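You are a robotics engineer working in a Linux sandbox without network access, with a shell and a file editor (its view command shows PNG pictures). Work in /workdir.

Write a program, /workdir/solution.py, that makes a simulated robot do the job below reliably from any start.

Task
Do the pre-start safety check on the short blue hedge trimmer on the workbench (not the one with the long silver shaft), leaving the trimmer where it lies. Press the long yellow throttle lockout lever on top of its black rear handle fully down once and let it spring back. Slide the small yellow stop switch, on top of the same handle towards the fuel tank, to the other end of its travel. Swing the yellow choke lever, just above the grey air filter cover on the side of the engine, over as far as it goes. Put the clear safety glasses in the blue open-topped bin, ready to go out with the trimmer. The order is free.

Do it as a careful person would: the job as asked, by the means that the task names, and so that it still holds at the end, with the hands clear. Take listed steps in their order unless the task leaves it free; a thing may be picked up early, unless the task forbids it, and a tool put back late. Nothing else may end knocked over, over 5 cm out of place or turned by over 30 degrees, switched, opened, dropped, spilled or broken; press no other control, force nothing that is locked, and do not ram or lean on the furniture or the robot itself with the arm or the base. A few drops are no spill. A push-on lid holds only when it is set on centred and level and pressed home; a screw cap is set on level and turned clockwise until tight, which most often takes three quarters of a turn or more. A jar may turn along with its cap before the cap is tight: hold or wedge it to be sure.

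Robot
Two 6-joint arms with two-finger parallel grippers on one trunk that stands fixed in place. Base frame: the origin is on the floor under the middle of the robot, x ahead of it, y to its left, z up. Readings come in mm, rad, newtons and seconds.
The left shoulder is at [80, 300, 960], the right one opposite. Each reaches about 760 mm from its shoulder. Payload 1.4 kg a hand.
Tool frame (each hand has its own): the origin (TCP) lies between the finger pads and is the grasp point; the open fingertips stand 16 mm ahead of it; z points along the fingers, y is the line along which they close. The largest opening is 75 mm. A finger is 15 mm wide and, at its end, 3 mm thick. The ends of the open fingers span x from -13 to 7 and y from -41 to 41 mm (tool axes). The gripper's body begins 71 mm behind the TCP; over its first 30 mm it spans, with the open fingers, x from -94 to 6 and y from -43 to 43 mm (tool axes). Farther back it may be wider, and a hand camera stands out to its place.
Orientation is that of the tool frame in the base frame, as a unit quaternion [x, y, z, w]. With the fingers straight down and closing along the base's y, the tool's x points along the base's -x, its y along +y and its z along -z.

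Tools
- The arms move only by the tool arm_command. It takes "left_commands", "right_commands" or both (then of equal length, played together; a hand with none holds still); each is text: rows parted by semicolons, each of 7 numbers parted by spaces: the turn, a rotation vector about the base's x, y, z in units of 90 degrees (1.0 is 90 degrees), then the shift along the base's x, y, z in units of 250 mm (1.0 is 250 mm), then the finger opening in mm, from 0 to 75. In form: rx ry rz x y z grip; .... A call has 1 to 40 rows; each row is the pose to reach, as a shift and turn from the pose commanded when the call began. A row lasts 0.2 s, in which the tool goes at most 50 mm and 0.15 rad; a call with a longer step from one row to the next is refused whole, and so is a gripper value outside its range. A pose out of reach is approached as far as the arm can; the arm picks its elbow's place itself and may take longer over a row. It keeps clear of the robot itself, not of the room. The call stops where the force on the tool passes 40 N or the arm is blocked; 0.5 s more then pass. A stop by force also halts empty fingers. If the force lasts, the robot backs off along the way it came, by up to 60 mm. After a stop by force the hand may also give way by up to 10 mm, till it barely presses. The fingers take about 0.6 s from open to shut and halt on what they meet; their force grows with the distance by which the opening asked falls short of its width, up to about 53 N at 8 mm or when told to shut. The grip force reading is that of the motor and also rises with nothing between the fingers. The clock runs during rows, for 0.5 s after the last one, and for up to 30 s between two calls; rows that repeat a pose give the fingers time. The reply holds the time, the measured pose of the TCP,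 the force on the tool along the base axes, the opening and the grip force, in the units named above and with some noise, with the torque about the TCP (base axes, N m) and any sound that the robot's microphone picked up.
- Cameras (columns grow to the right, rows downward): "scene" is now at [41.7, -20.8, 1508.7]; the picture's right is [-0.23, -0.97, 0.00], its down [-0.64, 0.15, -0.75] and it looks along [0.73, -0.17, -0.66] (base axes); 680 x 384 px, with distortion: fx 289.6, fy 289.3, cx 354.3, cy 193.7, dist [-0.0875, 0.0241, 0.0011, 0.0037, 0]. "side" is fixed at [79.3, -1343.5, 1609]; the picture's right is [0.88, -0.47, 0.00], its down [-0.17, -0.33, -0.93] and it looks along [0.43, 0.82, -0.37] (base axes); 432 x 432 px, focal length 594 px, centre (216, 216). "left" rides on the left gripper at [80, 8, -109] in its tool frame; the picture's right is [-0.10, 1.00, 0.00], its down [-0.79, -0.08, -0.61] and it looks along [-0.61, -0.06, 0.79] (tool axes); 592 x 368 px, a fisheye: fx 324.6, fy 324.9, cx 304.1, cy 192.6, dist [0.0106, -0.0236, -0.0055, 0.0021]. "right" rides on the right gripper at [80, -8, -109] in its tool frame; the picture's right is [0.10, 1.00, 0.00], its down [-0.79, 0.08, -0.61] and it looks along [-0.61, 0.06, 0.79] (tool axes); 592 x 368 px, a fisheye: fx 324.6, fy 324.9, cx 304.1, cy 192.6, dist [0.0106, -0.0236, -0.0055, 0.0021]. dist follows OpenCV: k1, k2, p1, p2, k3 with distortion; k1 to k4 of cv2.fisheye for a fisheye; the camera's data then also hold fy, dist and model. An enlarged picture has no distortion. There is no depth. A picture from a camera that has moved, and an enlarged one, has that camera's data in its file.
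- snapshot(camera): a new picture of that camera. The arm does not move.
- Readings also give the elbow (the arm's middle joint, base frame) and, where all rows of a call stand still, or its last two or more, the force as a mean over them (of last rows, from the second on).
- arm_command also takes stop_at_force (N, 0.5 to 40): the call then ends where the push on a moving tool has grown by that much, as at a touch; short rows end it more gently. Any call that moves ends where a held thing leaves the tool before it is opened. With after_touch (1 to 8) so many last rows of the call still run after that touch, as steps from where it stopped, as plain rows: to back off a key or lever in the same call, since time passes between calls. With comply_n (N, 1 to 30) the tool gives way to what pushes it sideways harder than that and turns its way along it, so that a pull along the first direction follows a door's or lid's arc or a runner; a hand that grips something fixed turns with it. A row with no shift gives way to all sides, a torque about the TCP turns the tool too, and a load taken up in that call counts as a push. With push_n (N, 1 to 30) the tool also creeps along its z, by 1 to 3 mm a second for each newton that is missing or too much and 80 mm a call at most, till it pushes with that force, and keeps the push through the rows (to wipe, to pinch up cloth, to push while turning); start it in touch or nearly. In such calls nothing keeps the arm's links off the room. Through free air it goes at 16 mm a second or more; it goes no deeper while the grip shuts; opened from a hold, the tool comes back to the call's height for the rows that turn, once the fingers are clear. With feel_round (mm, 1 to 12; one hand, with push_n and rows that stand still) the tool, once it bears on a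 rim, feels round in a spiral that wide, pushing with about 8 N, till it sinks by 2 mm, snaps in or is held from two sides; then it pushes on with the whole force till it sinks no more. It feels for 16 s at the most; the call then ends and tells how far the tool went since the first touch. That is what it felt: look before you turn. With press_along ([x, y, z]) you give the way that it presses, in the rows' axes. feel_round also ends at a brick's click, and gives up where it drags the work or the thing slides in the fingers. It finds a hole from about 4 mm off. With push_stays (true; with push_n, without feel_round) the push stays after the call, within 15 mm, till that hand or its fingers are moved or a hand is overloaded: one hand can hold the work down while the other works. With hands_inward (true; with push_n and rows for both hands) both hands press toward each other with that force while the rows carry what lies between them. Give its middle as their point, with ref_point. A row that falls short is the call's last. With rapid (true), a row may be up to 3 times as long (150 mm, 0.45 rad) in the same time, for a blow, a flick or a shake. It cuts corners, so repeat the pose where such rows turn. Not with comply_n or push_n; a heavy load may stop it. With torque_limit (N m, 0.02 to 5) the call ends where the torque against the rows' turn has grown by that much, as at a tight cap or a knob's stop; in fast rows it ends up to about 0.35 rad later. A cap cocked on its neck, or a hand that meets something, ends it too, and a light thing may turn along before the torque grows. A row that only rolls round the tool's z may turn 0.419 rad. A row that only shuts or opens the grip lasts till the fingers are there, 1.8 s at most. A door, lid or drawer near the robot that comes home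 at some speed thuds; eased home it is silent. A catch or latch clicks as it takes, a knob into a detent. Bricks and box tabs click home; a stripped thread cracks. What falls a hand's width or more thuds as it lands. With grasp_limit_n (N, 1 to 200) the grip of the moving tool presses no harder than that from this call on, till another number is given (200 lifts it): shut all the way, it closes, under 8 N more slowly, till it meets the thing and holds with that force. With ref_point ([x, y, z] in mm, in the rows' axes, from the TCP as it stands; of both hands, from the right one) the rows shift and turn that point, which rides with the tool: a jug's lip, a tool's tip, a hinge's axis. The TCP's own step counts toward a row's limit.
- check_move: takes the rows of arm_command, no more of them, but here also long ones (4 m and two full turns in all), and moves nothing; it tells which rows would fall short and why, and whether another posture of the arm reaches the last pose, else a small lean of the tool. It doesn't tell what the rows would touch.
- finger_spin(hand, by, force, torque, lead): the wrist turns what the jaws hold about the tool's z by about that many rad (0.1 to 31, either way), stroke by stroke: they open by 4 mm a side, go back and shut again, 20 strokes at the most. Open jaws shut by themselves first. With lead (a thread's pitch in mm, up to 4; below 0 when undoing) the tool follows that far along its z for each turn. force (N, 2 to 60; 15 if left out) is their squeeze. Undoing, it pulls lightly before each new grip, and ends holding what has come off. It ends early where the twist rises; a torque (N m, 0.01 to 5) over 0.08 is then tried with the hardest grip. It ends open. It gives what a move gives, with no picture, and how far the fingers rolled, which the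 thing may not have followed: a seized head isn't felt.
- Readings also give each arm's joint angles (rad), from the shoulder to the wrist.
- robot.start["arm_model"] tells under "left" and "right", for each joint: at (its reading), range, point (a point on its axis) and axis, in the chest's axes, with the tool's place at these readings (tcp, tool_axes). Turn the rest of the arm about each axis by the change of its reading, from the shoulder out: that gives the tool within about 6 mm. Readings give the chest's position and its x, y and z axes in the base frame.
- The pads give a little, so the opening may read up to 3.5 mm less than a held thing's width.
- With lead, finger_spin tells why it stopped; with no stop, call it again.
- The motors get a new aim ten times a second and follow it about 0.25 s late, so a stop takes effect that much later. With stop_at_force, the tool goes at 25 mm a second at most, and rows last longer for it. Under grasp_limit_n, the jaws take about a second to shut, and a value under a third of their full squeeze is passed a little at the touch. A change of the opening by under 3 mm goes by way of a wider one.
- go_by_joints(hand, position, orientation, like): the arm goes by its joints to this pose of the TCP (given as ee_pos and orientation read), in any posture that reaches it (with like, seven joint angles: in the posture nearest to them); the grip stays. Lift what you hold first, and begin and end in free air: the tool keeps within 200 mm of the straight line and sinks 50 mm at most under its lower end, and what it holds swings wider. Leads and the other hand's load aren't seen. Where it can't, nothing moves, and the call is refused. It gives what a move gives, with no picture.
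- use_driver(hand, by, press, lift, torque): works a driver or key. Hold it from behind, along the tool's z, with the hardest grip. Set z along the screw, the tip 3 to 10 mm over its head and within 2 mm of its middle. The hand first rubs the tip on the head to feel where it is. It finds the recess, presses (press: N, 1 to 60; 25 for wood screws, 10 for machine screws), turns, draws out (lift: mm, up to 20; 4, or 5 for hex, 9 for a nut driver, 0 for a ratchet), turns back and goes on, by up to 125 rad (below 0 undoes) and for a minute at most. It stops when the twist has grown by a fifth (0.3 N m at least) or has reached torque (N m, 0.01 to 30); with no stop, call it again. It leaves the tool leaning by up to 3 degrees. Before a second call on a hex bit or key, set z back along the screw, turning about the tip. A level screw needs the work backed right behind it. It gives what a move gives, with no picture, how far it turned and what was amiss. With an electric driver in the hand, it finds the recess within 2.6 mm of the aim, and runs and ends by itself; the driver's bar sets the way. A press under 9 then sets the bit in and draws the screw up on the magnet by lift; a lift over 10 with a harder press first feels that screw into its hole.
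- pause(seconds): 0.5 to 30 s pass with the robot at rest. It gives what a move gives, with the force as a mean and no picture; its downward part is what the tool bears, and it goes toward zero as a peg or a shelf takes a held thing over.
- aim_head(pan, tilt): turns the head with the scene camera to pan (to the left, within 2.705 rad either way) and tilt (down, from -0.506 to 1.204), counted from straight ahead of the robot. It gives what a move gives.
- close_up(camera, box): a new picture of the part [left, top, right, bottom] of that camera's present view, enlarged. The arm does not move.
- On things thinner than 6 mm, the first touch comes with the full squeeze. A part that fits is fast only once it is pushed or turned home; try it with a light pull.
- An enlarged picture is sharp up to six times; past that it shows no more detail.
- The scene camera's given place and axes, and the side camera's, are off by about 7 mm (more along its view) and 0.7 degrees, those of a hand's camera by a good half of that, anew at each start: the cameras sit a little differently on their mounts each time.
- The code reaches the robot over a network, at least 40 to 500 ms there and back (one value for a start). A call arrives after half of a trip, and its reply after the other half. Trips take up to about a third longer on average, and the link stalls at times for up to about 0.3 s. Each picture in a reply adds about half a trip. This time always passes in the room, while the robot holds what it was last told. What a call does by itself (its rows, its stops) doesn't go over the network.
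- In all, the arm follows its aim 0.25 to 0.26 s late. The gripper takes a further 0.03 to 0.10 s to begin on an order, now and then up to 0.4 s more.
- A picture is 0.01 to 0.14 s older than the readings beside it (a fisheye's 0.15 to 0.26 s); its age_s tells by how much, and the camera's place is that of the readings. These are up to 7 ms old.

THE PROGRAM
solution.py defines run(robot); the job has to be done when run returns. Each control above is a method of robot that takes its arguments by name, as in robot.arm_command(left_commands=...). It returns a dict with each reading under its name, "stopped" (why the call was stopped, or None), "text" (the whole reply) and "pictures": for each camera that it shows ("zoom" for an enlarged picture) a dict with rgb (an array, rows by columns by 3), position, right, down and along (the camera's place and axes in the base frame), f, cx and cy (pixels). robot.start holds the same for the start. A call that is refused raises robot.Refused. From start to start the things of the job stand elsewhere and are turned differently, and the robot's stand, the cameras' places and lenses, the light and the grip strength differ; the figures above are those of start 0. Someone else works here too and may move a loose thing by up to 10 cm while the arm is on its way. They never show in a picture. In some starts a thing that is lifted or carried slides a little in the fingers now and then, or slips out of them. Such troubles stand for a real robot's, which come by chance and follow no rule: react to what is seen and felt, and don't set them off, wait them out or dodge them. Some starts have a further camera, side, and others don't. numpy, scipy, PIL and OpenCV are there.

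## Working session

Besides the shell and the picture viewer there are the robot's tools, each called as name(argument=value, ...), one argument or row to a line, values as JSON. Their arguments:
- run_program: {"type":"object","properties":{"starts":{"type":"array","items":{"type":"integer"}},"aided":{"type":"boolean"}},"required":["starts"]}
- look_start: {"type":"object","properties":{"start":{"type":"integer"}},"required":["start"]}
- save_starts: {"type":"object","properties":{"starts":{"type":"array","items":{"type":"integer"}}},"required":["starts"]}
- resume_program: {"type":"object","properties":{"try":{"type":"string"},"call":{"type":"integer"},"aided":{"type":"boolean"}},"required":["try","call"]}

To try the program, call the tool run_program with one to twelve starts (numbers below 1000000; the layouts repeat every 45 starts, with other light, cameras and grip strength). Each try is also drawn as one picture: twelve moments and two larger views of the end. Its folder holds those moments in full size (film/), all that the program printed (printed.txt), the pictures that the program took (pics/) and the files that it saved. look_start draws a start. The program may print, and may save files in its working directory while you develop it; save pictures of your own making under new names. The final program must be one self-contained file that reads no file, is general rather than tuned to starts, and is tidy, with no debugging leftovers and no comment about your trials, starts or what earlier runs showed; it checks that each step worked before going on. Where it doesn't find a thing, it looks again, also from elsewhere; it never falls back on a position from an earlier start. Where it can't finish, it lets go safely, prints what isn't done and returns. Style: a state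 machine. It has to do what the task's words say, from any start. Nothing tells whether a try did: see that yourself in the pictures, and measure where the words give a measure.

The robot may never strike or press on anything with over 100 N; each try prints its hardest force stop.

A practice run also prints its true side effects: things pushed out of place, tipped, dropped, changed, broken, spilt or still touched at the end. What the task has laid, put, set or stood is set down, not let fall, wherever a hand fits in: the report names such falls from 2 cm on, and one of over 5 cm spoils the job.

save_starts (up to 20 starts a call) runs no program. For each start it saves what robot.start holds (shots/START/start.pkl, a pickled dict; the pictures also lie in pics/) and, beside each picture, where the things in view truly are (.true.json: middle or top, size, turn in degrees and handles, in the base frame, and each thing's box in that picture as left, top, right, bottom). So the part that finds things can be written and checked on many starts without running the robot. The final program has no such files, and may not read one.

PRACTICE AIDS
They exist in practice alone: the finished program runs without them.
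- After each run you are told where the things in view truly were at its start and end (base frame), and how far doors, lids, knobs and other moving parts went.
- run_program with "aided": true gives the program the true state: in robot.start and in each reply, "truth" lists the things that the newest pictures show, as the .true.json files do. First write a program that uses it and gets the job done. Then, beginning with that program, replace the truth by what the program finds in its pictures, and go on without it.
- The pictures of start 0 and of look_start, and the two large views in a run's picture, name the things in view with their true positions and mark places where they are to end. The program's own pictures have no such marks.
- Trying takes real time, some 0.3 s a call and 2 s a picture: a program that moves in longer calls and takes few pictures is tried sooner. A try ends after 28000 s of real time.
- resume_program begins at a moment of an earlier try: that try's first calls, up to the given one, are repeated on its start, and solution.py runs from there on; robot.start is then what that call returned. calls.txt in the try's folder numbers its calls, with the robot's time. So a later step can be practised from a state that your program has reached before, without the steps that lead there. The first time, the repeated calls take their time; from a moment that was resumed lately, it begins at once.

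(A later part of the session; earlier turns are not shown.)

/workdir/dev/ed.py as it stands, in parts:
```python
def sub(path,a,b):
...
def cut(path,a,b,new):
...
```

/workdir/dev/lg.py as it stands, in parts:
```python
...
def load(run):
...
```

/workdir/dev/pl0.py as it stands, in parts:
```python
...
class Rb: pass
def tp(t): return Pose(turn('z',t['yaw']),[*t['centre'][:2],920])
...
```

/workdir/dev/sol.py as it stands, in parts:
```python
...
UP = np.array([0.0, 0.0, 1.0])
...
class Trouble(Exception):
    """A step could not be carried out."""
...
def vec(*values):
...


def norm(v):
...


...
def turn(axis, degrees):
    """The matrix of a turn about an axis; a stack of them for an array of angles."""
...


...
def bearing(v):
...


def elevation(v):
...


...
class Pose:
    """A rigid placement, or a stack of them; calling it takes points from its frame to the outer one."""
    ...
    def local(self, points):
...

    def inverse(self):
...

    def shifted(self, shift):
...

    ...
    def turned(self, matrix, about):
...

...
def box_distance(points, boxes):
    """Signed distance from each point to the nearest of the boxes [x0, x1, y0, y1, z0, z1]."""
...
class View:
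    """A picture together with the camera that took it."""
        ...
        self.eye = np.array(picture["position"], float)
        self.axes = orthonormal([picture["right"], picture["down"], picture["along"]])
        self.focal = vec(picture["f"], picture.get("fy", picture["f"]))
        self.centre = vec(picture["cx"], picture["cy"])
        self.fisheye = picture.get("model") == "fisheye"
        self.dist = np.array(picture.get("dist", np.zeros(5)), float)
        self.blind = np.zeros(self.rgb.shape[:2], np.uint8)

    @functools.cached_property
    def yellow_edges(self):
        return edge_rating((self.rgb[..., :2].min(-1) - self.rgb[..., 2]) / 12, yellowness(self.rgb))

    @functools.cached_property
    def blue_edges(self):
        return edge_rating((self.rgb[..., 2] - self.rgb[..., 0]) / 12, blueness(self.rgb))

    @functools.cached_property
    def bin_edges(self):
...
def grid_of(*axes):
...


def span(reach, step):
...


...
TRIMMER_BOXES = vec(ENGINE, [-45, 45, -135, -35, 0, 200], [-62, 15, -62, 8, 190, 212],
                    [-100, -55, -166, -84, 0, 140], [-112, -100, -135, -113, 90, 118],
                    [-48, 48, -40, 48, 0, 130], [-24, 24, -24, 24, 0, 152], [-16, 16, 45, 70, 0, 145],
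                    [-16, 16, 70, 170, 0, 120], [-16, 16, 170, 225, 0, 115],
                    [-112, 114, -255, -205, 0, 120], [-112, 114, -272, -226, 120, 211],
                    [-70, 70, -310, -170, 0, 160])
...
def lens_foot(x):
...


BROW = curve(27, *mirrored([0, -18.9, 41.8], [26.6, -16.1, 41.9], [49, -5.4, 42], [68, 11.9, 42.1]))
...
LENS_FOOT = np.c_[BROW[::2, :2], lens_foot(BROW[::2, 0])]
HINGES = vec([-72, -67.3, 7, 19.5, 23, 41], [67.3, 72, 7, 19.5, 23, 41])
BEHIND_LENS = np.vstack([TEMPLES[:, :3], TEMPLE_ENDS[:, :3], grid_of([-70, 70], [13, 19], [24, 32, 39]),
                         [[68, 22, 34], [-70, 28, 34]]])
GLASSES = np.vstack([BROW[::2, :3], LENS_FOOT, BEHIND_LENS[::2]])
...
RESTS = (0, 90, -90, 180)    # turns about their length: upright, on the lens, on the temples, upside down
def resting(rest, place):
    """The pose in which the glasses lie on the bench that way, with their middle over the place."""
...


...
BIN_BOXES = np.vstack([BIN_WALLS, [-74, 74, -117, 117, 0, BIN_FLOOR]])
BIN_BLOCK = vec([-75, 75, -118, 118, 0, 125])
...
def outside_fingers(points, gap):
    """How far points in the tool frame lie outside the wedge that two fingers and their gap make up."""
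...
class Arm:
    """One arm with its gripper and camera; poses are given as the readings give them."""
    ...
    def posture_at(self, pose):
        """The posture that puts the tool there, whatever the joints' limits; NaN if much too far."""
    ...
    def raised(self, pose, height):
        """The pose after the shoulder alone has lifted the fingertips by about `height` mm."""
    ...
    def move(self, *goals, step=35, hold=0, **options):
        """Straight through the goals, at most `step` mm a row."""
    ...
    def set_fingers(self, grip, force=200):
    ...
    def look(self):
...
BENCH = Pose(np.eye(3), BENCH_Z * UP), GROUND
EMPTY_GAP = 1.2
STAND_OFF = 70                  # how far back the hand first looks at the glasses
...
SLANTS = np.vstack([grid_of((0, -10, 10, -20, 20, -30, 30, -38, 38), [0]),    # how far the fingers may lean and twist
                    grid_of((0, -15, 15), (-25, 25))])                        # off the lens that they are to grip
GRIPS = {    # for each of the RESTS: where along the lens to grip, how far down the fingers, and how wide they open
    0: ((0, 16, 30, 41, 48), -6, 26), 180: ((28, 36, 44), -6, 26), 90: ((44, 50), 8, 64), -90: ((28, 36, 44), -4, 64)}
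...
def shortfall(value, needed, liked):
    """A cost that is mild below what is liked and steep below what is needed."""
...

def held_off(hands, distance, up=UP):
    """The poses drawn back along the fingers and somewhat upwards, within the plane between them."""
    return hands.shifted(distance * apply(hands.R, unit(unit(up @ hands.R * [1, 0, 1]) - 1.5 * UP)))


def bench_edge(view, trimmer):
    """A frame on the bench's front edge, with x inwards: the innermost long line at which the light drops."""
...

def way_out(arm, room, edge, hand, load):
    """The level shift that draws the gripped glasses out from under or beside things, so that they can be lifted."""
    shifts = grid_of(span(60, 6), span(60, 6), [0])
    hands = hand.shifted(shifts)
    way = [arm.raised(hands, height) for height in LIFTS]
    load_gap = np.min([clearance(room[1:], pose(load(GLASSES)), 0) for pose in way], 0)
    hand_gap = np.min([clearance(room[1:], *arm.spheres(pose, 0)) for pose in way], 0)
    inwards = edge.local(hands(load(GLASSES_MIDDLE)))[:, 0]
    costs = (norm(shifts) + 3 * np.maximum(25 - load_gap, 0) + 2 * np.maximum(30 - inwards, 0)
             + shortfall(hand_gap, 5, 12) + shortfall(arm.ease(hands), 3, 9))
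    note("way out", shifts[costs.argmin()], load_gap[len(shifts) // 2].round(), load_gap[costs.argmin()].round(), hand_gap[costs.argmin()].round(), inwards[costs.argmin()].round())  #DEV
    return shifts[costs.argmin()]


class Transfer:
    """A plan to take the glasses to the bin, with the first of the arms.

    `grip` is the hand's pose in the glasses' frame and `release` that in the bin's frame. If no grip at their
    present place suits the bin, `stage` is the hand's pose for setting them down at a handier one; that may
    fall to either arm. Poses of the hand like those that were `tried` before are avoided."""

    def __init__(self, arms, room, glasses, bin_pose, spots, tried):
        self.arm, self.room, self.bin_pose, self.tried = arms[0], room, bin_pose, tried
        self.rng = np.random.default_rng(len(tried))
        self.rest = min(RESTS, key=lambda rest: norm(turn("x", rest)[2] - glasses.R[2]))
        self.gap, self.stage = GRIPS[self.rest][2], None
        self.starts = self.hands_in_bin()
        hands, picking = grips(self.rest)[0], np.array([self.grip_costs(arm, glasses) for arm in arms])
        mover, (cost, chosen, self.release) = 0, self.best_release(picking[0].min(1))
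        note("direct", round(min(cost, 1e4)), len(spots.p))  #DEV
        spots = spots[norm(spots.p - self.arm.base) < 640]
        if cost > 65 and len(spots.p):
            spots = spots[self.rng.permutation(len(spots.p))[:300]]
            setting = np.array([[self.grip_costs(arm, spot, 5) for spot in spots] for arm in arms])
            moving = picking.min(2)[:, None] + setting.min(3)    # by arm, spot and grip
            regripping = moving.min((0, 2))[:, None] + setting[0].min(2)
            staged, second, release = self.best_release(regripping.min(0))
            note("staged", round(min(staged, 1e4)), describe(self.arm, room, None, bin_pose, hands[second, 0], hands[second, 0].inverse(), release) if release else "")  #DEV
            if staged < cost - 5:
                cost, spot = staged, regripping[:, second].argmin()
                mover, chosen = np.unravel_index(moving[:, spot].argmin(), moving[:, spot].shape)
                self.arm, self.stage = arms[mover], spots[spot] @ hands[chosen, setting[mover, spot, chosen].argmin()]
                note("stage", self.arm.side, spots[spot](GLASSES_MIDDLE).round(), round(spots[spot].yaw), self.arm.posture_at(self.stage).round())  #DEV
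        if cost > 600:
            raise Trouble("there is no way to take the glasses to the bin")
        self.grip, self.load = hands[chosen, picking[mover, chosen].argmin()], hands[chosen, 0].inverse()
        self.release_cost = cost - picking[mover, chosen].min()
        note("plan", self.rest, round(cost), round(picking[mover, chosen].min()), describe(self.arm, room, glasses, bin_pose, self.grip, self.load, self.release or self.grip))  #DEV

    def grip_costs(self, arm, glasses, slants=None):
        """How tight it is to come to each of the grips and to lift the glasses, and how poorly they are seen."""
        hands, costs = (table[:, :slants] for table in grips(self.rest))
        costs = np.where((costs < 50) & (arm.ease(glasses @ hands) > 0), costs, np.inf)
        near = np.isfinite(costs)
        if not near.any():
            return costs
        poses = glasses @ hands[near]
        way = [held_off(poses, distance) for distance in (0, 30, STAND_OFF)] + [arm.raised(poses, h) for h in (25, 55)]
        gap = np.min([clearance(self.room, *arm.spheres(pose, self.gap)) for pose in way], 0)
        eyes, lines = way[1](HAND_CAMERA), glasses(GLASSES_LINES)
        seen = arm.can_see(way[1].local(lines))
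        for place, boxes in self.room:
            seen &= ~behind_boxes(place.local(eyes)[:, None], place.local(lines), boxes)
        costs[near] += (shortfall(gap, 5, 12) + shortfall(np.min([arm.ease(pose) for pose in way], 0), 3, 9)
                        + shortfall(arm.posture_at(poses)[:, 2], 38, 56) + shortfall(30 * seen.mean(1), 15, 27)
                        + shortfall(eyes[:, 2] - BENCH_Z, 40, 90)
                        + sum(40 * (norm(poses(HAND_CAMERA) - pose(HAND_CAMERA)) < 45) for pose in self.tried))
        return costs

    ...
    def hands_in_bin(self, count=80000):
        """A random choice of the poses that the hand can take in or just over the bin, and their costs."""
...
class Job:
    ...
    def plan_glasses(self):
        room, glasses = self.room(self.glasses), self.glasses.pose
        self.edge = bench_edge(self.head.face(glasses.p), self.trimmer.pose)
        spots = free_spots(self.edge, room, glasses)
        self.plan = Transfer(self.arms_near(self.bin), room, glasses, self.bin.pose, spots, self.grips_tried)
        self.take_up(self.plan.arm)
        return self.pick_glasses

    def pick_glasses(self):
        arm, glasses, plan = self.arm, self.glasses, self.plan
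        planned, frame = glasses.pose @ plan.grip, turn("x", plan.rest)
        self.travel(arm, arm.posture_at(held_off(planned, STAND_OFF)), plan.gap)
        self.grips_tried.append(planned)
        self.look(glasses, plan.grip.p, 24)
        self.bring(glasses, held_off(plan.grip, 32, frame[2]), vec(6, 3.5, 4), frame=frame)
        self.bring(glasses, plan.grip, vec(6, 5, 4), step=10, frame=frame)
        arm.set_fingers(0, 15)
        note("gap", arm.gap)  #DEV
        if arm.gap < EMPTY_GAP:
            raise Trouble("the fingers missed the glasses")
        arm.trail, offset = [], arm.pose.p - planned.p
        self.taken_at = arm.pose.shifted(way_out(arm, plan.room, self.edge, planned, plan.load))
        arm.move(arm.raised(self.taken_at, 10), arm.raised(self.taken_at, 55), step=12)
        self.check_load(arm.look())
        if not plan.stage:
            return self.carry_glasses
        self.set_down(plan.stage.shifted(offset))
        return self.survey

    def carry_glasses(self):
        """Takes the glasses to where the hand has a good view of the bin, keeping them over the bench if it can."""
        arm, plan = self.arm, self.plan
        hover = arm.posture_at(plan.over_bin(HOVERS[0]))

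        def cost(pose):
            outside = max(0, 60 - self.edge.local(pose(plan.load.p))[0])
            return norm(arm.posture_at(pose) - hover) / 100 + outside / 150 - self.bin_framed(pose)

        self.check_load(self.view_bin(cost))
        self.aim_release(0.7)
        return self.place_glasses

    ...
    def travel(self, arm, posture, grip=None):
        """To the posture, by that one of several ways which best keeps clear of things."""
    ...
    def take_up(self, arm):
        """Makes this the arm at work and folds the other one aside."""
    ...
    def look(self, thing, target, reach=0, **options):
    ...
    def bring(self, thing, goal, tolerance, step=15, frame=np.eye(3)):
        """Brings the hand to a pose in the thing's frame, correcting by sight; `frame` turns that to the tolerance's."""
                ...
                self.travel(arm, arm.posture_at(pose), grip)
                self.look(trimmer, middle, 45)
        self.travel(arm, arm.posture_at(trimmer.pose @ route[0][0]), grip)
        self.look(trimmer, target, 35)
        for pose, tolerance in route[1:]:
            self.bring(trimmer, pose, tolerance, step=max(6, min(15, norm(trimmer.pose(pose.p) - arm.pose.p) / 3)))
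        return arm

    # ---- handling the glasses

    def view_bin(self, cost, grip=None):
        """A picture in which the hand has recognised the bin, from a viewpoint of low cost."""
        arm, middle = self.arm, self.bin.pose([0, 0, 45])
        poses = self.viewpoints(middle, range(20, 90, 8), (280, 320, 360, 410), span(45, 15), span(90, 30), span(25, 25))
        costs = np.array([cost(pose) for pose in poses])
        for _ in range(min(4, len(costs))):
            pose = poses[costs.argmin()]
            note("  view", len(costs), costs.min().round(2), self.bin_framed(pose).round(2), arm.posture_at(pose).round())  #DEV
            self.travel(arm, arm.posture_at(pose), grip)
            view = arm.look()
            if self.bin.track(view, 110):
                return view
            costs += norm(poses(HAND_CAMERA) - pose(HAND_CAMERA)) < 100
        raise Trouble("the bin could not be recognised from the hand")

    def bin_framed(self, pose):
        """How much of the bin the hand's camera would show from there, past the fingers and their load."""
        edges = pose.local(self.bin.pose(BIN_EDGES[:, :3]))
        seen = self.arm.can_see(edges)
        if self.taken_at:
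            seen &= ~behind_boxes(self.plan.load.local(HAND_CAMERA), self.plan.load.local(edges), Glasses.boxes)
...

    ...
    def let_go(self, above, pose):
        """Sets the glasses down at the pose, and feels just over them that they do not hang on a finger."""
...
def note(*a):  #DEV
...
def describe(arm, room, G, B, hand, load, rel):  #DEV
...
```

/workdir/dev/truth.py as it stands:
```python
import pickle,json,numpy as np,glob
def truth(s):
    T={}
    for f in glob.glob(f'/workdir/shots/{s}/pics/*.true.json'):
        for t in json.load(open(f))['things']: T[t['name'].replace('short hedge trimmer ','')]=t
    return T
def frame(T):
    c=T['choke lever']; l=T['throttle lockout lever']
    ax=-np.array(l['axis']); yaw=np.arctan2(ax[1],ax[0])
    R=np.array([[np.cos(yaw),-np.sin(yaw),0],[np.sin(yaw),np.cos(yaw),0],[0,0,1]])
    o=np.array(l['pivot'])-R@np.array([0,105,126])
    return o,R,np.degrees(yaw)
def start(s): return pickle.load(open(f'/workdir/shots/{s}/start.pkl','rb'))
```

```bash
cd /workdir/dev; cut -c1-220 ../runs/059_start341/notes.txt | grep -v 'bring\|travel' | head -60; cat pl0.py; cat lh.py; nproc
```

```text
 L0 t 114/120 [575 100 927] 1
   switch 0.00 86 70 45 23 -1 -20 -29
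   choke 0.00 481 460 424 378 336 285 231
TASK glasses 1
 L1 b 0.97/0.90 [ 584 -448  917] -83
 L2 g 0.77 rest 0 [405 -84 924] 59
 L3 g 0.75 up [-0.02  0.    1.  ] hid 0.0 [406 -84 922] 59
edge -216.0 0.29
direct 5 940
plan 0 5 5 x=-1 dip=60 fwd=3 lean=10 back=10 q=[30, 13, 98, 39, -6, -30] -> fall=0 low=2 tilt=9 roll=-9 clear=9 q=[-17, 39, 61, 47, -2, -19]
shift right [ 3.5  3.2 -4.1]
 L4 g 0.91 j=13/2 tip=[-16   5  81] gap=26
 L5 g 0.29 LOST j=16/2 tip=[-13 -26  34] gap=26
TROUBLE the glasses could not be recognised from the hand
 L6 t 114/120 [575 101 927] 2
   switch 0.00 75 59 38 16 -3 -23 -30
   choke 0.00 480 457 419 374 332 282 230
TASK glasses 2
 L7 b 0.98/0.90 [ 584 -447  917] -83
 L8 g 0.95 rest 0 [474 -38 921] 77
 L9 g 0.90 up [-0.01  0.01  1.  ] hid 0.2 [472 -38 922] 77
edge -216.0 0.3
direct 10000 1164
staged 10000 
TROUBLE there is no way to take the glasses to the bin
 L10 t 114/120 [575 101 928] 1
   switch 0.00 78 62 43 21 -1 -21 -29
   choke 0.00 485 463 429 385 338 287 235
TASK glasses 3
 L11 b 0.98/0.90 [ 584 -447  918] -83
 L12 g 0.93 rest 0 [474 -38 922] 77
 L13 g 0.87 up [-0.01  0.01  1.  ] hid 0.2 [473 -38 922] 77
edge -216.0 0.3
direct 10000 1168
staged 10000 
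TROUBLE there is no way to take the glasses to the bin
 L14 t 114/120 [575 101 928] 1
   switch 0.00 78 62 41 19 -1 -20 -30
   choke 0.00 477 454 419 376 329 281 227
TASK glasses 4
 L15 b 0.98/0.90 [ 584 -447  917] -83
 L16 g 0.95 rest 0 [473 -38 922] 77
 L17 g 0.87 up [-0.01  0.01  1.  ] hid 0.3 [473 -38 922] 77
edge -216.0 0.3
direct 10000 1169
staged 10000 
TROUBLE there is no way to take the glasses to the bin
 L18 t 115/120 [575 101 928] 1
   switch 0.00 75 60 39 17 -3 -23 -30
   choke 0.00 485 460 427 383 337 285 233
TASK glasses 5
 L19 b 0.98/0.88 [ 584 -447  918] -83
 L20 g 0.89 rest 0 [474 -38 921] 77
 L21 g 0.89 up [-0.  0.  1.] hid 0.3 [473 -38 922] 77
edge -216.0 0.3
direct 10000 1187
staged 10000 
TROUBLE there is no way to take the glasses to the bin
 L22 t 115/120 [575 101 928] 1
   switch 0.02 72 61 40 19 -2 -21 -30
from sol import *
import truth as tr, time, sys
class Rb: pass
def tp(t): return Pose(turn('z',t['yaw']),[*t['centre'][:2],920])
def clearance(obst,centres,radii):
    return np.min([(box_distance(P.local(centres),B)-radii).min(-1) for P,B in obst],0)
def lens_grasps(xs=(0,30,45,54)):
    out=[]
    for x in sorted({*xs,*[-x for x in xs]}):
        k=np.argmin(np.abs(BROW[:,0]-x)); p,t=BROW[k,:3],BROW[k,3:]
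        for flip in (0,180):
            for dip in (45,60,75,90,105,120,135):
                R=tool_axes(bearing(t)+flip,dip); out.append((Pose(R,vec(p[0],p[1],34)),(round(p[0]),flip,dip)))
    return out
rng=np.random.default_rng(0)
def hand_poses(arm,B,obst,N=60000):
    az=bearing(B.p-arm.base)-B.yaw
    tips=rng.uniform([-62,-110,15],[62,105,130],(N,3)); 
    R=turn('z',az)@turn('y',rng.uniform(95,195,N))@turn('x',rng.uniform(-55,55,N))@turn('z',rng.uniform(-112,112,N))
    H=at_tip(R,tips); H=H[arm.ease(B@H)>6][:12000]
    c=clearance(obst,*arm.spheres(B@H,20)); return H[c>6],c[c>6]
if __name__=='__main__':
  for s in map(int,sys.argv[1:]) if sys.argv[1:] else range(45):
    t0=time.time(); T=tr.truth(s); r=Rb(); r.start=tr.start(s); o,R,yaw=tr.frame(T); P=Pose(R,o); G=tp(T['safety glasses']); B=tp(T['parts bin'])
    obst=[(P,TRIMMER_BOXES),(P,vec([-245,700,-1200,900,-40,0])),(B,BIN_BOXES)]; arm=Arm(r,'right')
    H,c=hand_poses(arm,B,obst); best=[]
    for g,tag in lens_grasps():
      for lean in (0,20,-20):
        gl=g.turned(rotation(np.radians(lean)*np.cross(UP,g.R[:,1])),g.p); pose=G@gl
        if arm.ease(pose)<6 or arm.ease(pose.backed(70))<0 or clearance(obst,*arm.spheres(pose,22))<8: continue
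        pts=H(g.local(np.vstack([GLASSES,GLASSES_MIDDLE]))); ok=(np.abs(pts[...,0]).max(1)<66)&(np.abs(pts[...,1]).max(1)<107)&(pts[...,2].min(1)>-2)
        if ok.any(): i=np.flatnonzero(ok)[pts[ok,-1,2].argmin()]; best.append((round(pts[i,-1,2]-BIN_FLOOR-25),round(pts[i,:,2].min()-3),tag,lean,arm.posture_at(B@H[i]).round().astype(int).tolist()))
        break
    best.sort(); print(s,len(c),len(best),best[:1],[b[0] for b in best if b[3]==0][:1],round(time.time()-t0,1))
from lg import *
ims=[]; cache={}
for a in sys.argv[1:]:
    run,i=a.split(':'); run=run.replace('_','_start'); L=cache.setdefault(run,None) or load(run); cache[run]=L
    for i in i.split(','):
        im=picture(L[int(i)]); im=cv2.resize(im,(494,307),interpolation=cv2.INTER_AREA); cv2.putText(im,run[9:]+':'+i,(5,20),0,.6,(255,255,0),2); ims.append(im)
sheet(ims,3)
2
```

```bash
cd /workdir/dev; python3 lh.py 059_341:3,4,5,8,9; cat lg.py | head -50; cat truth.py
```

```text
(614, 1482, 3)
from ov import *
import pickle,sys
def load(run):
    L=[]
    import glob
    for path in sorted(glob.glob(f'/workdir/runs/{run}/log*.pkl')):
      with open(path,'rb') as f:
        while True:
            try: L.append(pickle.load(f))
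            except EOFError: break
    if isinstance(L[0],list): L=L[0]
    for d in L:
        v=View.__new__(View); v.__dict__.update(d['view']); v.rgb,v.blind=[cv2.imdecode(a,-1) if a.ndim==1 else a for a in (v.rgb,v.blind)]; v.rgb=v.rgb.astype(np.float32); d['v']=v; d['P']=Pose(*d['pose']); d['T']=d['tool'] and Pose(*d['tool'])
        d['tr']={t['name'].replace('short hedge trimmer ',''):t for t in d.get('truth') or [] if isinstance(t,dict)}
    return L
def picture(d,k=1,P=None):
    v=d['v']; P=P or d['P']; n=d.get('name','trimmer')
    if n=='trimmer': im=draw(v,P,None,d['states'],k=k)
    elif n=='bin': im=draw(v,P,bin_cues(v,P,4),k=k,extra=[(P(bin_outline(v,P)[0]),(255,0,0))])
    else: im=draw(v,P,k=k,extra=[(P(f[0]),(255,0,0)) for f in glasses_features(v,P)])
    b=cv2.resize(v.blind,None,fx=k,fy=k); im[cv2.morphologyEx(b,cv2.MORPH_GRADIENT,np.ones((2,2)))>0]=(0,255,255)
    return im[::-1,::-1].copy() if v.fisheye else im
if __name__=='__main__':
    L=load(sys.argv[1]); ims=[]
    for i in map(int,sys.argv[2:]):
        im=picture(L[i]); cv2.putText(im,str(i),(5,20),0,.7,(255,255,0),2); ims.append(im)
    sheet(ims,3)
import pickle,json,numpy as np,glob
def truth(s):
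    T={}
    for f in glob.glob(f'/workdir/shots/{s}/pics/*.true.json'):
        for t in json.load(open(f))['things']: T[t['name'].replace('short hedge trimmer ','')]=t
    return T
def frame(T):
    c=T['choke lever']; l=T['throttle lockout lever']
    ax=-np.array(l['axis']); yaw=np.arctan2(ax[1],ax[0])
    R=np.array([[np.cos(yaw),-np.sin(yaw),0],[np.sin(yaw),np.cos(yaw),0],[0,0,1]])
    o=np.array(l['pivot'])-R@np.array([0,105,126])
    return o,R,np.degrees(yaw)
def start(s): return pickle.load(open(f'/workdir/shots/{s}/start.pkl','rb'))
```

View /workdir/dev/v.png

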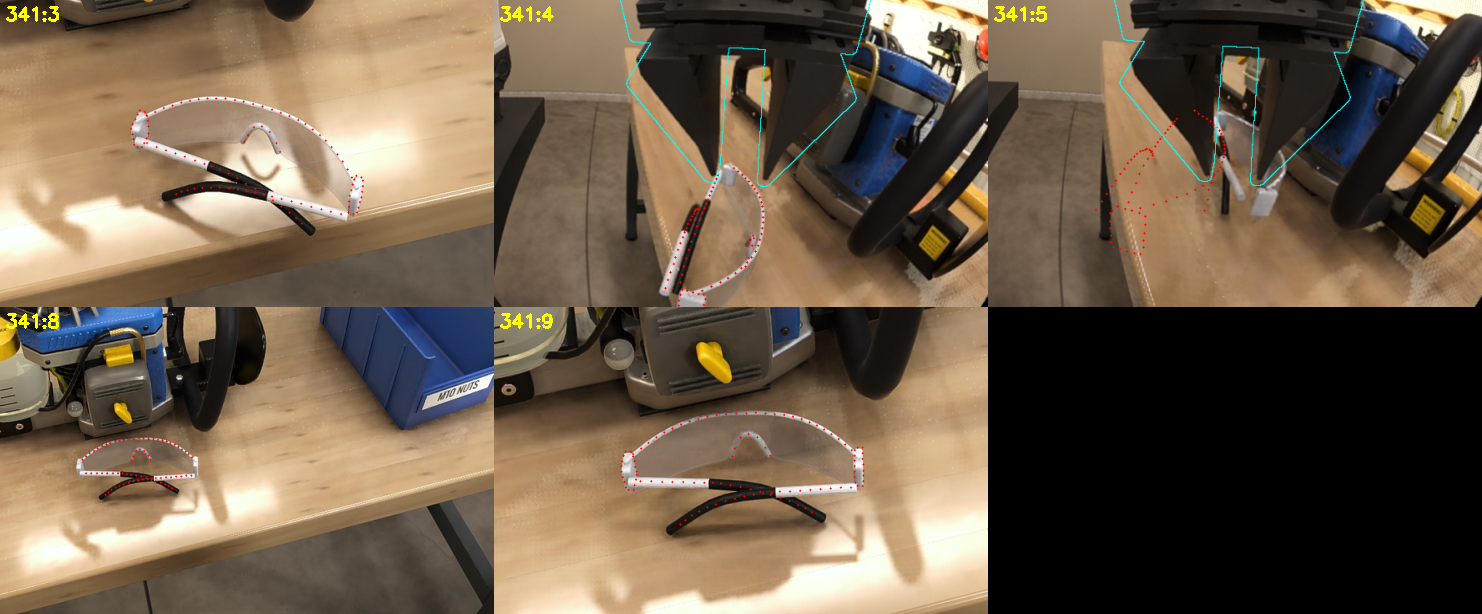

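```bash
cd /workdir/dev; cat > sv0.py <<'E'
import truth as tr, numpy as np
T=tr.truth(3); o,R,yaw=tr.frame(T)
for k,t in T.items():
    if 'centre' in t: print(k, ((np.array(t['centre'])-o)@R).round(), t.get('size'), t.get('foot_top_z'))
E
python3 sv0.py; grep -h "safety glasses middle" -r ../runs/*/printed.txt 2>/dev/null | head -3; ls ../runs/059_start341; cat sm.py | head -40
```

```text
throttle lockout lever [  0. 140. 126.] None None
stop switch [  0.  81. 145.] None None
choke lever [ -62. -131.  145.] None None
safety glasses [-159. -354.   21.] [144.0, 41.0, 43.0] [920.0, 963.0]
parts bin [ -96. -512.   62.] [150.0, 235.0, 125.0] [920.0, 1045.0]
throttle trigger [  0. 102.  92.] None None
filter cover knob [-104. -125.  103.] None None
starter handle [-45. -35. 203.] None None
air filter cover [ -89. -125.  104.] None None
fuel cap [  0.   0. 142.] [48.0, 47.0, 21.0] [1051.0, 1072.0]
safety glasses left temple [-157. -385.   27.] None None
safety glasses right temple [-165. -378.   27.] None None
short hedge trimmer [  2. -44. 104.] [536.0, 222.0, 208.0] [920.0, 1128.0]
spark plug boot [ -35. -200.  116.] None None
calls.txt
cmd.txt
film
film.png
log0.pkl
log1.pkl
notes.txt
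pics
printed.txt
solution.py
import sys,glob,re
for d in sorted(glob.glob(f'/workdir/runs/{sys.argv[1]}_*')):
    try: N=open(d+'/notes.txt').read().split('\n')
    except: print(d,'no notes'); continue
    print('==',d.split('/')[-1],open(d+'/calls.txt').read().split('\n')[-2][:14])
    out=[]
    for l in N:
        l=re.sub(r'\s+',' ',l).strip().replace('. ',' ').replace('.]',']').replace('.0,',',').replace('.0]',']')
        if l.startswith('plan'): out.append(re.sub(r' q=\[[^]]*\]','',l[l.index('x='):]))
        elif re.match(r'TROUBLE|~~|!!|pale',l) or 'LOST' in l: out.append(l[:90])
        elif l.startswith('TASK') and not l.endswith(' 1'): out.append(l)
        elif l.startswith('gap'): out.append(' '.join(l.split()[:2]))
        elif re.match(r'(switch|choke) \d',l): out.append(l[0]+l.split()[1])
        elif re.match(r'(switch|choke|lever) [lr]',l): out.append(l[0].upper()+l.split()[1][0]+l.split()[2])
    print(' | '.join(out))
```

```bash
cd /workdir/dev; cat > sv1.py <<'E'
from pl0 import tr,Rb,tp,time,sys
from sol import *
import sol,pickle
sol.note=lambda *a:None
rng=np.random.default_rng(1)
LOW=vec([-55,55,-186,-30,0,181],[-48,48,-40,48,0,130],[-16,16,45,225,0,120],[-95,95,-255,-205,0,120],[-70,70,-310,-170,0,160])
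out=[]
for s in range(45):
    T=tr.truth(s); r=Rb(); r.start=tr.start(s); o,R,yaw=tr.frame(T); P=Pose(R,o); G0=tp(T['safety glasses']); B=tp(T['parts bin'])
    arms=[Arm(r,'right'),Arm(r,'left')]; room=[BENCH,(P,TRIMMER_BOXES),(B,BIN_BOXES)]
    edge=bench_edge(View(r.start['pictures']['scene']),P)
    t=Transfer.__new__(Transfer); t.room=room; t.tried=[]; t.rest=0; t.gap=26
    n=0; line=[]
    while n<14:
        a=rng.uniform(0,360); d=rng.uniform(50,100)
        G=Pose(turn('z',rng.uniform(-25,25))@G0.R,G0.p+turn('z',a)@[d,0,0]); G=resting(0,G.p).turned(G.R,G.p)
        pts=G(GLASSES)
        if edge.local(G.p)[0]<25 or box_distance(P.local(pts),LOW).min()<5 or box_distance(B.local(pts),BIN_BLOCK).min()<5: continue
        n+=1
        c=[t.grip_costs(arm,G).min() for arm in arms]
        out.append((s,G.R,G.p,c)); line.append(int(min(min(c),999)))
    print(s,P.local(G0.p).round()[:2],round(G0.yaw-P.yaw),sorted(line),flush=True)
pickle.dump(out,open('sv1.pkl','wb'))
c=np.array([min(o[3]) for o in out]); print([(k,(c>k).mean().round(3)) for k in (30,60,100,200,600)])
E
time python3 sv1.py
```

```text
0 [-188. -239.] 76 [2, 2, 4, 4, 4, 4, 5, 5, 6, 7, 8, 10, 12, 302]
1 [-143. -355.] -177 [0, 0, 0, 0, 0, 4, 4, 5, 7, 8, 9, 9, 13, 16]
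2 [-149. -293.] 93 [0, 4, 4, 4, 7, 11, 13, 13, 21, 36, 44, 44, 112, 180]
3 [-159. -354.] 175 [0, 0, 0, 0, 0, 0, 2, 3, 3, 5, 8, 8, 11, 11]
4 [-162. -278.] -103 [0, 0, 0, 3, 3, 3, 4, 4, 4, 4, 5, 5, 6, 11]
5 [-180. -258.] -67 [0, 0, 0, 0, 0, 0, 0, 0, 0, 1, 1, 3, 3, 4]
6 [-175. -253.] -65 [0, 0, 0, 0, 1, 1, 3, 4, 5, 5, 6, 6, 6, 6]
7 [-152. -185.] 86 [5, 5, 6, 8, 8, 12, 14, 14, 19, 19, 31, 42, 296, 483]
8 [-178. -293.] 61 [0, 0, 0, 0, 0, 0, 0, 2, 2, 2, 4, 5, 9, 10]
9 [-192. -215.] 74 [2, 4, 4, 4, 4, 6, 8, 8, 9, 16, 17, 26, 35, 36]
10 [-123. -392.] -171 [0, 0, 0, 1, 3, 4, 8, 8, 9, 9, 9, 9, 12, 17]
11 [-130. -310.] -90 [0, 1, 1, 2, 3, 3, 4, 4, 5, 5, 5, 9, 11, 13]
12 [-138. -356.] 174 [0, 0, 0, 0, 3, 3, 4, 4, 5, 12, 12, 15, 30, 71]
13 [-129. -310.] -90 [0, 0, 0, 3, 3, 4, 4, 4, 4, 4, 4, 5, 5, 15]
14 [-201. -235.] -91 [0, 0, 0, 1, 1, 1, 1, 1, 2, 3, 4, 4, 4, 6]
15 [-168. -228.] 68 [0, 2, 3, 3, 4, 4, 4, 5, 6, 8, 8, 23, 156, 453]
16 [-129. -310.] -90 [0, 0, 0, 0, 0, 0, 0, 1, 1, 3, 3, 4, 4, 7]
17 [-159. -260.] 89 [1, 3, 4, 4, 4, 6, 6, 7, 11, 11, 11, 170, 208, 232]
18 [-129. -310.] -90 [0, 0, 0, 0, 2, 2, 2, 3, 3, 3, 3, 4, 5, 5]
19 [-156. -322.] 83 [0, 1, 1, 2, 2, 3, 3, 4, 8, 8, 8, 9, 9, 12]
20 [-172. -193.] -69 [0, 0, 0, 3, 4, 4, 4, 4, 4, 5, 7, 9, 15, 18]
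21 [-162. -281.] -92 [0, 0, 0, 2, 3, 3, 4, 4, 4, 4, 4, 4, 5, 8]
22 [-129. -310.] -90 [0, 0, 0, 1, 1, 1, 2, 2, 3, 3, 3, 4, 7, 12]
23 [-188. -263.] 73 [2, 2, 5, 5, 8, 10, 11, 14, 15, 15, 26, 33, 350, 552]
24 [-196. -231.] -97 [0, 0, 1, 1, 3, 3, 4, 4, 4, 4, 5, 5, 7, 8]
25 [-129. -310.] -90 [1, 1, 2, 3, 4, 4, 4, 4, 4, 4, 4, 5, 7, 7]
26 [-177. -179.] 59 [0, 0, 3, 3, 4, 5, 7, 8, 8, 9, 10, 11, 17, 433]
27 [-177. -290.] -73 [0, 0, 0, 0, 0, 1, 1, 4, 5, 5, 5, 6, 7, 11]
28 [-174. -317.] -116 [0, 0, 0, 0, 3, 4, 4, 4, 4, 4, 4, 5, 6, 9]
29 [-154. -286.] -96 [0, 0, 0, 0, 0, 0, 0, 1, 1, 2, 3, 4, 5, 5]
30 [-177. -316.] 61 [0, 0, 0, 0, 1, 2, 2, 2, 3, 3, 4, 4, 8, 10]
31 [-183. -392.] -103 [1, 3, 4, 4, 5, 5, 5, 5, 6, 6, 7, 8, 9, 9]
32 [-178. -294.] 121 [0, 2, 3, 3, 3, 4, 5, 6, 7, 8, 22, 29, 29, 29]
33 [-177. -321.] -113 [0, 0, 0, 0, 0, 0, 0, 0, 0, 0, 0, 0, 1, 9]
34 [-183. -241.] 86 [2, 2, 5, 6, 14, 18, 18, 22, 26, 159, 171, 189, 238, 397]
35 [-164. -218.] -110 [0, 0, 0, 0, 0, 0, 0, 0, 0, 3, 3, 4, 4, 5]
36 [-191. -188.] 103 [5, 8, 8, 8, 11, 12, 13, 17, 30, 31, 37, 85, 213, 286]
37 [-161. -233.] -80 [0, 0, 0, 0, 0, 0, 0, 0, 0, 4, 4, 4, 6, 21]
38 [ -90. -358.] -5 [0, 0, 0, 0, 0, 5, 5, 6, 8, 9, 10, 25, 49, 94]
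39 [-129. -310.] -90 [0, 0, 0, 0, 0, 0, 0, 0, 1, 1, 1, 2, 3, 4]
40 [ -26. -363.] -179 [0, 0, 0, 0, 0, 0, 2, 3, 8, 13, 17, 57, 146, 281]
41 [-191. -300.] 92 [0, 2, 2, 2, 2, 3, 4, 5, 5, 5, 8, 9, 22, 151]
42 [-163. -274.] -96 [0, 0, 0, 0, 1, 2, 2, 4, 4, 4, 5, 7, 8, 12]
43 [-177. -253.] 112 [4, 5, 6, 8, 8, 8, 9, 9, 10, 15, 27, 44, 166, 172]
44 [ -22. -382.] -169 [3, 4, 7, 7, 8, 9, 374, 423, 537, 602, 626, 705, 747, 813]
[(30, np.float64(0.081)), (60, np.float64(0.057)), (100, np.float64(0.052)), (200, np.float64(0.035)), (600, np.float64(0.008))]
real	2m9.293s
user	2m4.897s
sys	0m3.950s
```

```bash
cd /workdir/dev; cp -r src src_059; cat > e10.py <<'E'
from ed import *
cut('38_plan.py','@functools.cache\ndef grips(rest):','def held_off','''def rated_hands(edge, level, dip, depth, gap, between, outside):
    """The hand's poses, each at all SLANTS, that have these edges `depth` down the fingers, and their costs: the
    fingers should have room from the points that are to lie between them and from those that are to stay outside."""
    axes = level @ turn("z", SLANTS[:, 1]) @ turn("x", SLANTS[:, 0]) @ turn("y", 90 + dip)
    hands = Pose(axes, edge + 10 * axes[:, :1, :, 2] - axes @ vec((depth - 9) / 3, 0, depth + 10))
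    between = hands.local(between)
    room = np.maximum(outside_fingers(between, gap), gap / 2 - np.abs(between[..., 1])).min(-1) - 2
    room = np.minimum(room, outside_fingers(hands.local(outside), gap).min(-1, initial=np.inf) - 3)
    return hands, 3 * shortfall(room, 3, 9) + 0.015 * norm(SLANTS) ** 2


@functools.cache
def grips(rest):
    """Ways to grip the glasses from above: across the upper edge of a standing lens, or by both edges of a lying one.

    Returns the hand's poses in their frame and the costs. The fingers should not tip the glasses far back as they
    shut, which would prise the temples open on the bench."""
    places, depth, gap = GRIPS[rest]
    x, flip, dip = grid_of(np.unique(np.outer(places, [-1, 1])), (0, 180), range(30, 109, 6)).T[..., None]
    brow, standing = BROW[np.abs(BROW[:, 0] - x).argmin(1), None], rest % 180 == 0
    edge = brow[..., :3] + UP * ((lens_foot(x) - brow[..., 2]) * abs(rest) / 180)[..., None]
    level = turn("z", standing * bearing(brow[..., 3:])) @ turn("x", -rest) @ turn("z", flip)
    parts = (LENS, BEHIND_LENS) if standing else (np.vstack([LENS, BEHIND_LENS]), np.zeros((0, 3)))
    hands, costs = rated_hands(edge, level, dip, depth, gap, *parts)
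    tipped = -elevation((hands @ hands[:, :1].inverse()).R[..., 1]) * (rest == 0)
    return hands, costs + 0.05 * np.abs(x) + 3 * np.maximum(tipped - 10, 0)


@functools.cache
def pinches():
    """As grips, for pinching the folded temples of upright glasses together where they cross."""
    flip, dip = grid_of((0, 180), range(42, 109, 6)).T[..., None]
    return rated_hands(TEMPLES_CROSS, turn("z", flip), dip, *GRIPS[0][1:], BEHIND_LENS, LENS)


''')
sub('25_things.py','HINGES = vec(','LENS = np.vstack([BROW[:, :3], LENS_FOOT])\nTEMPLES_CROSS = vec(0, 27.5, 35)\nHINGES = vec(')
sub('38_plan.py','''def way_out(arm, room, edge, hand, load):
    """The level shift that draws the gripped glasses out from under or beside things, so that they can be lifted."""
    shifts = grid_of(span(60, 6), span(60, 6), [0])''','''def way_out(arm, room, edge, hand, load, margin):
    """The level shift that draws the gripped glasses out from under or beside things, till `margin` clear of them."""
    shifts = grid_of(span(2.4 * margin, 6), span(2.4 * margin, 6), [0])''')
sub('38_plan.py','3 * np.maximum(25 - load_gap, 0)','3 * np.maximum(margin - load_gap, 0)')
cut('38_plan.py','    `grip` is the hand','        mover, (cost, chosen','''    `grip` is the hand's pose in the glasses' frame and `release` that in the bin's frame. If the lens is hemmed in,
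    the plan is only for `sliding` them into the open by the temples. If no grip at their present place suits the bin,
    `stage` is the hand's pose for setting them down at a handier one. Both may fall to either arm.
    Poses of the hand like those that were `tried` before are avoided."""

    def __init__(self, arms, room, glasses, bin_pose, spots, tried):
        self.arm, self.room, self.bin_pose, self.tried = arms[0], room, bin_pose, tried
        self.rng = np.random.default_rng(len(tried))
        self.rest = min(RESTS, key=lambda rest: norm(turn("x", rest)[2] - glasses.R[2]))
        self.gap, self.stage = GRIPS[self.rest][2], None
        picking, pinching = (np.array([self.grip_costs(arm, glasses, *table) for arm in arms])
                             for table in (grips(self.rest), pinches()))
        self.sliding = self.rest == 0 and pinching.min() + 50 < min(picking.min(), 300)
        note("pinch", self.sliding, round(min(picking.min(), 1e4)), round(min(pinching.min(), 1e4)))  #DEV
        if self.sliding:
            mover, *chosen = np.unravel_index(pinching.argmin(), pinching.shape)
            self.arm, self.grip = arms[mover], pinches()[0][tuple(chosen)]
            self.load = self.grip.inverse()
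            note("slide", self.arm.side, SLANTS[chosen[1]], chosen[0], self.arm.posture_at(glasses @ self.grip).round())  #DEV
        else:
            self.choose_grip(arms, glasses, spots, picking)

    def choose_grip(self, arms, glasses, spots, picking):
        """Chooses among the grips on the lens, given their costs for each arm."""
        self.starts = self.hands_in_bin()
        hands, upright = grips(self.rest)[0], [table[:, :5] for table in grips(self.rest)]
''')
sub('38_plan.py','self.grip_costs(arm, spot, 5)','self.grip_costs(arm, spot, *upright)')
sub('38_plan.py','describe(self.arm, room, None, bin_pose, hands[second, 0]','describe(self.arm, self.room, None, self.bin_pose, hands[second, 0]')
sub('38_plan.py','describe(self.arm, room, glasses, bin_pose, self.grip','describe(self.arm, self.room, glasses, self.bin_pose, self.grip')
sub('38_plan.py','''    def grip_costs(self, arm, glasses, slants=None):
        """How tight it is to come to each of the grips and to lift the glasses, and how poorly they are seen."""
        hands, costs = (table[:, :slants] for table in grips(self.rest))
''','''    def grip_costs(self, arm, glasses, hands, costs):
        """Adds to the costs of grips how tight it is to come there and to lift, and how poorly the glasses are seen."""
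''')
sub('50_job.py','''        self.take_up(self.plan.arm)
        return self.pick_glasses

    def pick_glasses(self):
''','''        self.take_up(self.plan.arm)
        return self.slide_glasses if self.plan.sliding else self.pick_glasses

    def slide_glasses(self):
        self.grasp(45)
        self.let_go(self.arm.raised(self.taken_at, 4), self.taken_at)
        return self.survey

    def pick_glasses(self):
''')
cut('50_job.py','''        arm, glasses, plan = self.arm, self.glasses, self.plan
        planned, frame''','''        arm.move(arm.raised(self.taken_at, 10)''','''        arm, plan = self.arm, self.plan
        offset = self.grasp(25)
''')
sub('50_job.py','''    # ---- handling the glasses

''','''    # ---- handling the glasses

    def grasp(self, margin):
        """Grips the glasses as planned and notes where they would be `margin` clear of things.

        Returns how far from the planned place the hand has found them."""
        arm, glasses, plan = self.arm, self.glasses, self.plan
        planned, frame = glasses.pose @ plan.grip, turn("x", plan.rest)
        self.travel(arm, arm.posture_at(held_off(planned, STAND_OFF)), plan.gap)
        self.grips_tried.append(planned)
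        self.look(glasses, plan.grip.p, 24)
        self.bring(glasses, held_off(plan.grip, 32, frame[2]), vec(6, 3.5, 4), frame=frame)
        self.bring(glasses, plan.grip, vec(6, 5, 4), step=10, frame=frame)
        arm.set_fingers(0, 15)
        note("gap", arm.gap)  #DEV
        if arm.gap < EMPTY_GAP:
            raise Trouble("the fingers missed the glasses")
        arm.trail = []
        self.taken_at = arm.pose.shifted(way_out(arm, plan.room, self.edge, planned, plan.load, margin))
        return arm.pose.p - planned.p

''')
E
python3 e10.py && ./build.sh && cat > sv2.py <<'E'
from pl0 import tr,Rb,tp,time,sys
from sol import *
import sol,pickle
sol.note=lambda *a:None
print(pinches()[1].round().astype(int)[:12])
for s,GR,Gp,c in pickle.load(open('sv1.pkl','rb')):
    if min(c)<40: continue
    T=tr.truth(s); r=Rb(); r.start=tr.start(s); o,R,yaw=tr.frame(T); P=Pose(R,o); B=tp(T['parts bin']); G=Pose(GR,Gp)
    arms=[Arm(r,'right'),Arm(r,'left')]; room=[BENCH,(P,TRIMMER_BOXES),(B,BIN_BOXES)]
    edge=bench_edge(View(r.start['pictures']['scene']),P)
    t=Transfer.__new__(Transfer); t.room=room; t.tried=[]; t.rest=0; t.gap=26
    pc=np.array([t.grip_costs(arm,G,*pinches()) for arm in arms]); m,*ch=np.unravel_index(pc.argmin(),pc.shape); g=pinches()[0][tuple(ch)]
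    sh=way_out(arms[m],room,edge,G@g,g.inverse(),45); after=min(t.grip_costs(arm,G.shifted(sh),*grips(0)).min() for arm in arms)
    print(s,P.local(G.p).round()[:2],round(G.yaw-P.yaw),G.p.round()[:2],'lens',int(min(min(c),999)),'pinch',int(min(pc.min(),999)),m,ch[0],SLANTS[ch[1]],sh[:2],'after',int(min(after,999)))
E
python3 sv2.py
```

```text
[[   5    7   66   13  381   22  628   31  923  129  366  130  378  191
   412]
 [   4    7    8   13  197   21  593   30  810  110  334   79  300  158
   389]
 [   4    7    7   13  134   22  458   30  777   88  283   69  204  135
   262]
 [   4    7    6   13   28   22  383   31  732   66  239   56  173  123
   249]
 [   4    8    6   13   16   22  346   31  659   48  203   55  142  121
   233]
 [   4    8    6   13   13   22  262   31  663   77  176   73  111  131
   215]
 [   4    8    6   14   13   23  253   32  612  116  159   87  128  121
   193]
 [   4    8    6   14   14   23  353   32  732   96  152   68  157   93
   170]
 [   4    8    6   14   94   23  518   32  806   69  222   42  184  196
   184]
 [   4    8   10   14  304   23  693   32  942   42  257   27  209  276
   236]
 [   5    8  193   15  542   23  889   32 1134  101  284   69  233  553
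   286]
 [  78    8  454   14  805   24 1160   32 1404  324  348  133  254  782
   465]]
0 [-131. -166.] 85 [ 559. -112.] lens 302 pinch 8 0 2 [-10   0] [-42.  -6.] after 4
2 [-126. -207.] 82 [564. -37.] lens 180 pinch 11 0 2 [-10   0] [-48.  24.] after 4
2 [-120. -338.] 109 [ 570. -168.] lens 44 pinch 15 0 14 [20  0] [-12.  -6.] after 38
2 [-109. -381.] 101 [ 581. -211.] lens 44 pinch 15 0 14 [20  0] [-24.  12.] after 34
2 [-127. -228.] 95 [563. -58.] lens 112 pinch 19 0 2 [-20   0] [-54.   0.] after 4
7 [-121. -263.] 91 [ 619. -194.] lens 296 pinch 19 0 22 [20  0] [-54.  -6.] after 8
7 [-156. -268.] 102 [ 584. -199.] lens 42 pinch 16 0 23 [20  0] [-18.  -6.] after 27
7 [-103. -135.] 83 [637. -66.] lens 483 pinch 33 0 4 [-30   0] [-72.  18.] after 8
12 [ -80. -334.] 152 [ 560. -335.] lens 71 pinch 9 0 14 [10  0] [-78.  24.] after 5
15 [-126. -165.] 68 [ 374. -565.] lens 156 pinch 9 0 23 [10  0] [-42.  36.] after 2
15 [-102. -162.] 64 [ 393. -580.] lens 453 pinch 58 0 3 [-38   0] [-60.  54.] after 0
17 [-103. -324.] 111 [ 487. -218.] lens 170 pinch 9 0 16 [10  0] [-60.  18.] after 5
17 [-127. -165.] 104 [463. -59.] lens 208 pinch 8 1 14 [10  0] [-48.  18.] after 4
17 [-122. -207.] 84 [ 468. -101.] lens 232 pinch 12 1 14 [10  0] [-54.   6.] after 3
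23 [-121. -215.] 93 [619. -57.] lens 350 pinch 24 0 23 [20  0] [-54.   0.] after 9
23 [-126. -186.] 90 [614. -28.] lens 552 pinch 23 0 2 [-20   0] [-48.  12.] after 12
26 [-108. -145.] 81 [482. -61.] lens 433 pinch 19 0 2 [-20   0] [-66. -12.] after 2
34 [-134. -202.] 98 [ 506. -169.] lens 159 pinch 10 0 4 [-10   0] [-42.   0.] after 5
34 [-125. -161.] 89 [ 515. -128.] lens 397 pinch 9 0 4 [-10   0] [-48.   0.] after 2
34 [-125. -232.] 103 [ 515. -199.] lens 189 pinch 16 0 10 [-10   0] [-48. -36.] after 6
34 [-137. -214.] 94 [ 503. -181.] lens 171 pinch 8 0 23 [10  0] [-36.   0.] after 8
34 [-127. -184.] 73 [ 513. -151.] lens 238 pinch 8 0 2 [-10   0] [-48.   0.] after 3
36 [-127. -187.] 107 [613.  11.] lens 213 pinch 22 1 14 [20  0] [-48.  42.] after 8
36 [-137. -162.] 81 [603.  36.] lens 85 pinch 22 1 14 [20  0] [-36. -18.] after 11
36 [-135. -169.] 88 [605.  29.] lens 286 pinch 19 1 14 [20  0] [-36.   0.] after 16
38 [ -18. -421.] 4 [ 507. -241.] lens 94 pinch 4 0 5 [0 0] [ 6. 24.] after 5
38 [ -16. -422.] -7 [ 509. -242.] lens 49 pinch 4 0 2 [0 0] [ 0. 18.] after 9
40 [  23. -344.] -161 [ 613. -126.] lens 57 pinch 23 0 12 [0 0] [-54. -30.] after 5
40 [  70. -359.] -158 [ 660. -141.] lens 146 pinch 513 0 12 [0 0] [-108.  -18.] after 3
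40 [  25. -350.] 162 [ 615. -132.] lens 281 pinch 161 0 12 [10  0] [0. 0.] after 281
41 [-136. -215.] 93 [404. -12.] lens 151 pinch 8 1 14 [10  0] [-42.   0.] after 4
43 [-136. -200.] 100 [554. -39.] lens 166 pinch 14 1 13 [10  0] [-42.   0.] after 5
43 [-143. -185.] 89 [547. -24.] lens 172 pinch 8 0 2 [-10   0] [-30.  12.] after 5
43 [-123. -300.] 114 [ 567. -139.] lens 44 pinch 15 0 14 [20  0] [-24. -24.] after 13
44 [  72. -357.] -172 [ 805. -177.] lens 747 pinch 999 0 0 [0 0] [0. 0.] after 747
44 [  39. -346.] -156 [ 772. -166.] lens 626 pinch 999 0 0 [0 0] [0. 0.] after 626
44 [  71. -367.] -176 [ 804. -187.] lens 705 pinch 999 0 0 [0 0] [0. 0.] after 705
44 [  31. -337.] 175 [ 764. -157.] lens 813 pinch 999 0 0 [0 0] [0. 0.] after 813
44 [  31. -393.] -161 [ 764. -213.] lens 423 pinch 999 0 0 [0 0] [0. 0.] after 423
44 [  45. -386.] -159 [ 778. -206.] lens 537 pinch 999 0 0 [0 0] [0. 0.] after 537
44 [  43. -351.] -157 [ 776. -171.] lens 602 pinch 999 0 0 [0 0] [0. 0.] after 602
44 [  40. -362.] -161 [ 773. -182.] lens 374 pinch 999 0 0 [0 0] [0. 0.] after 374
```

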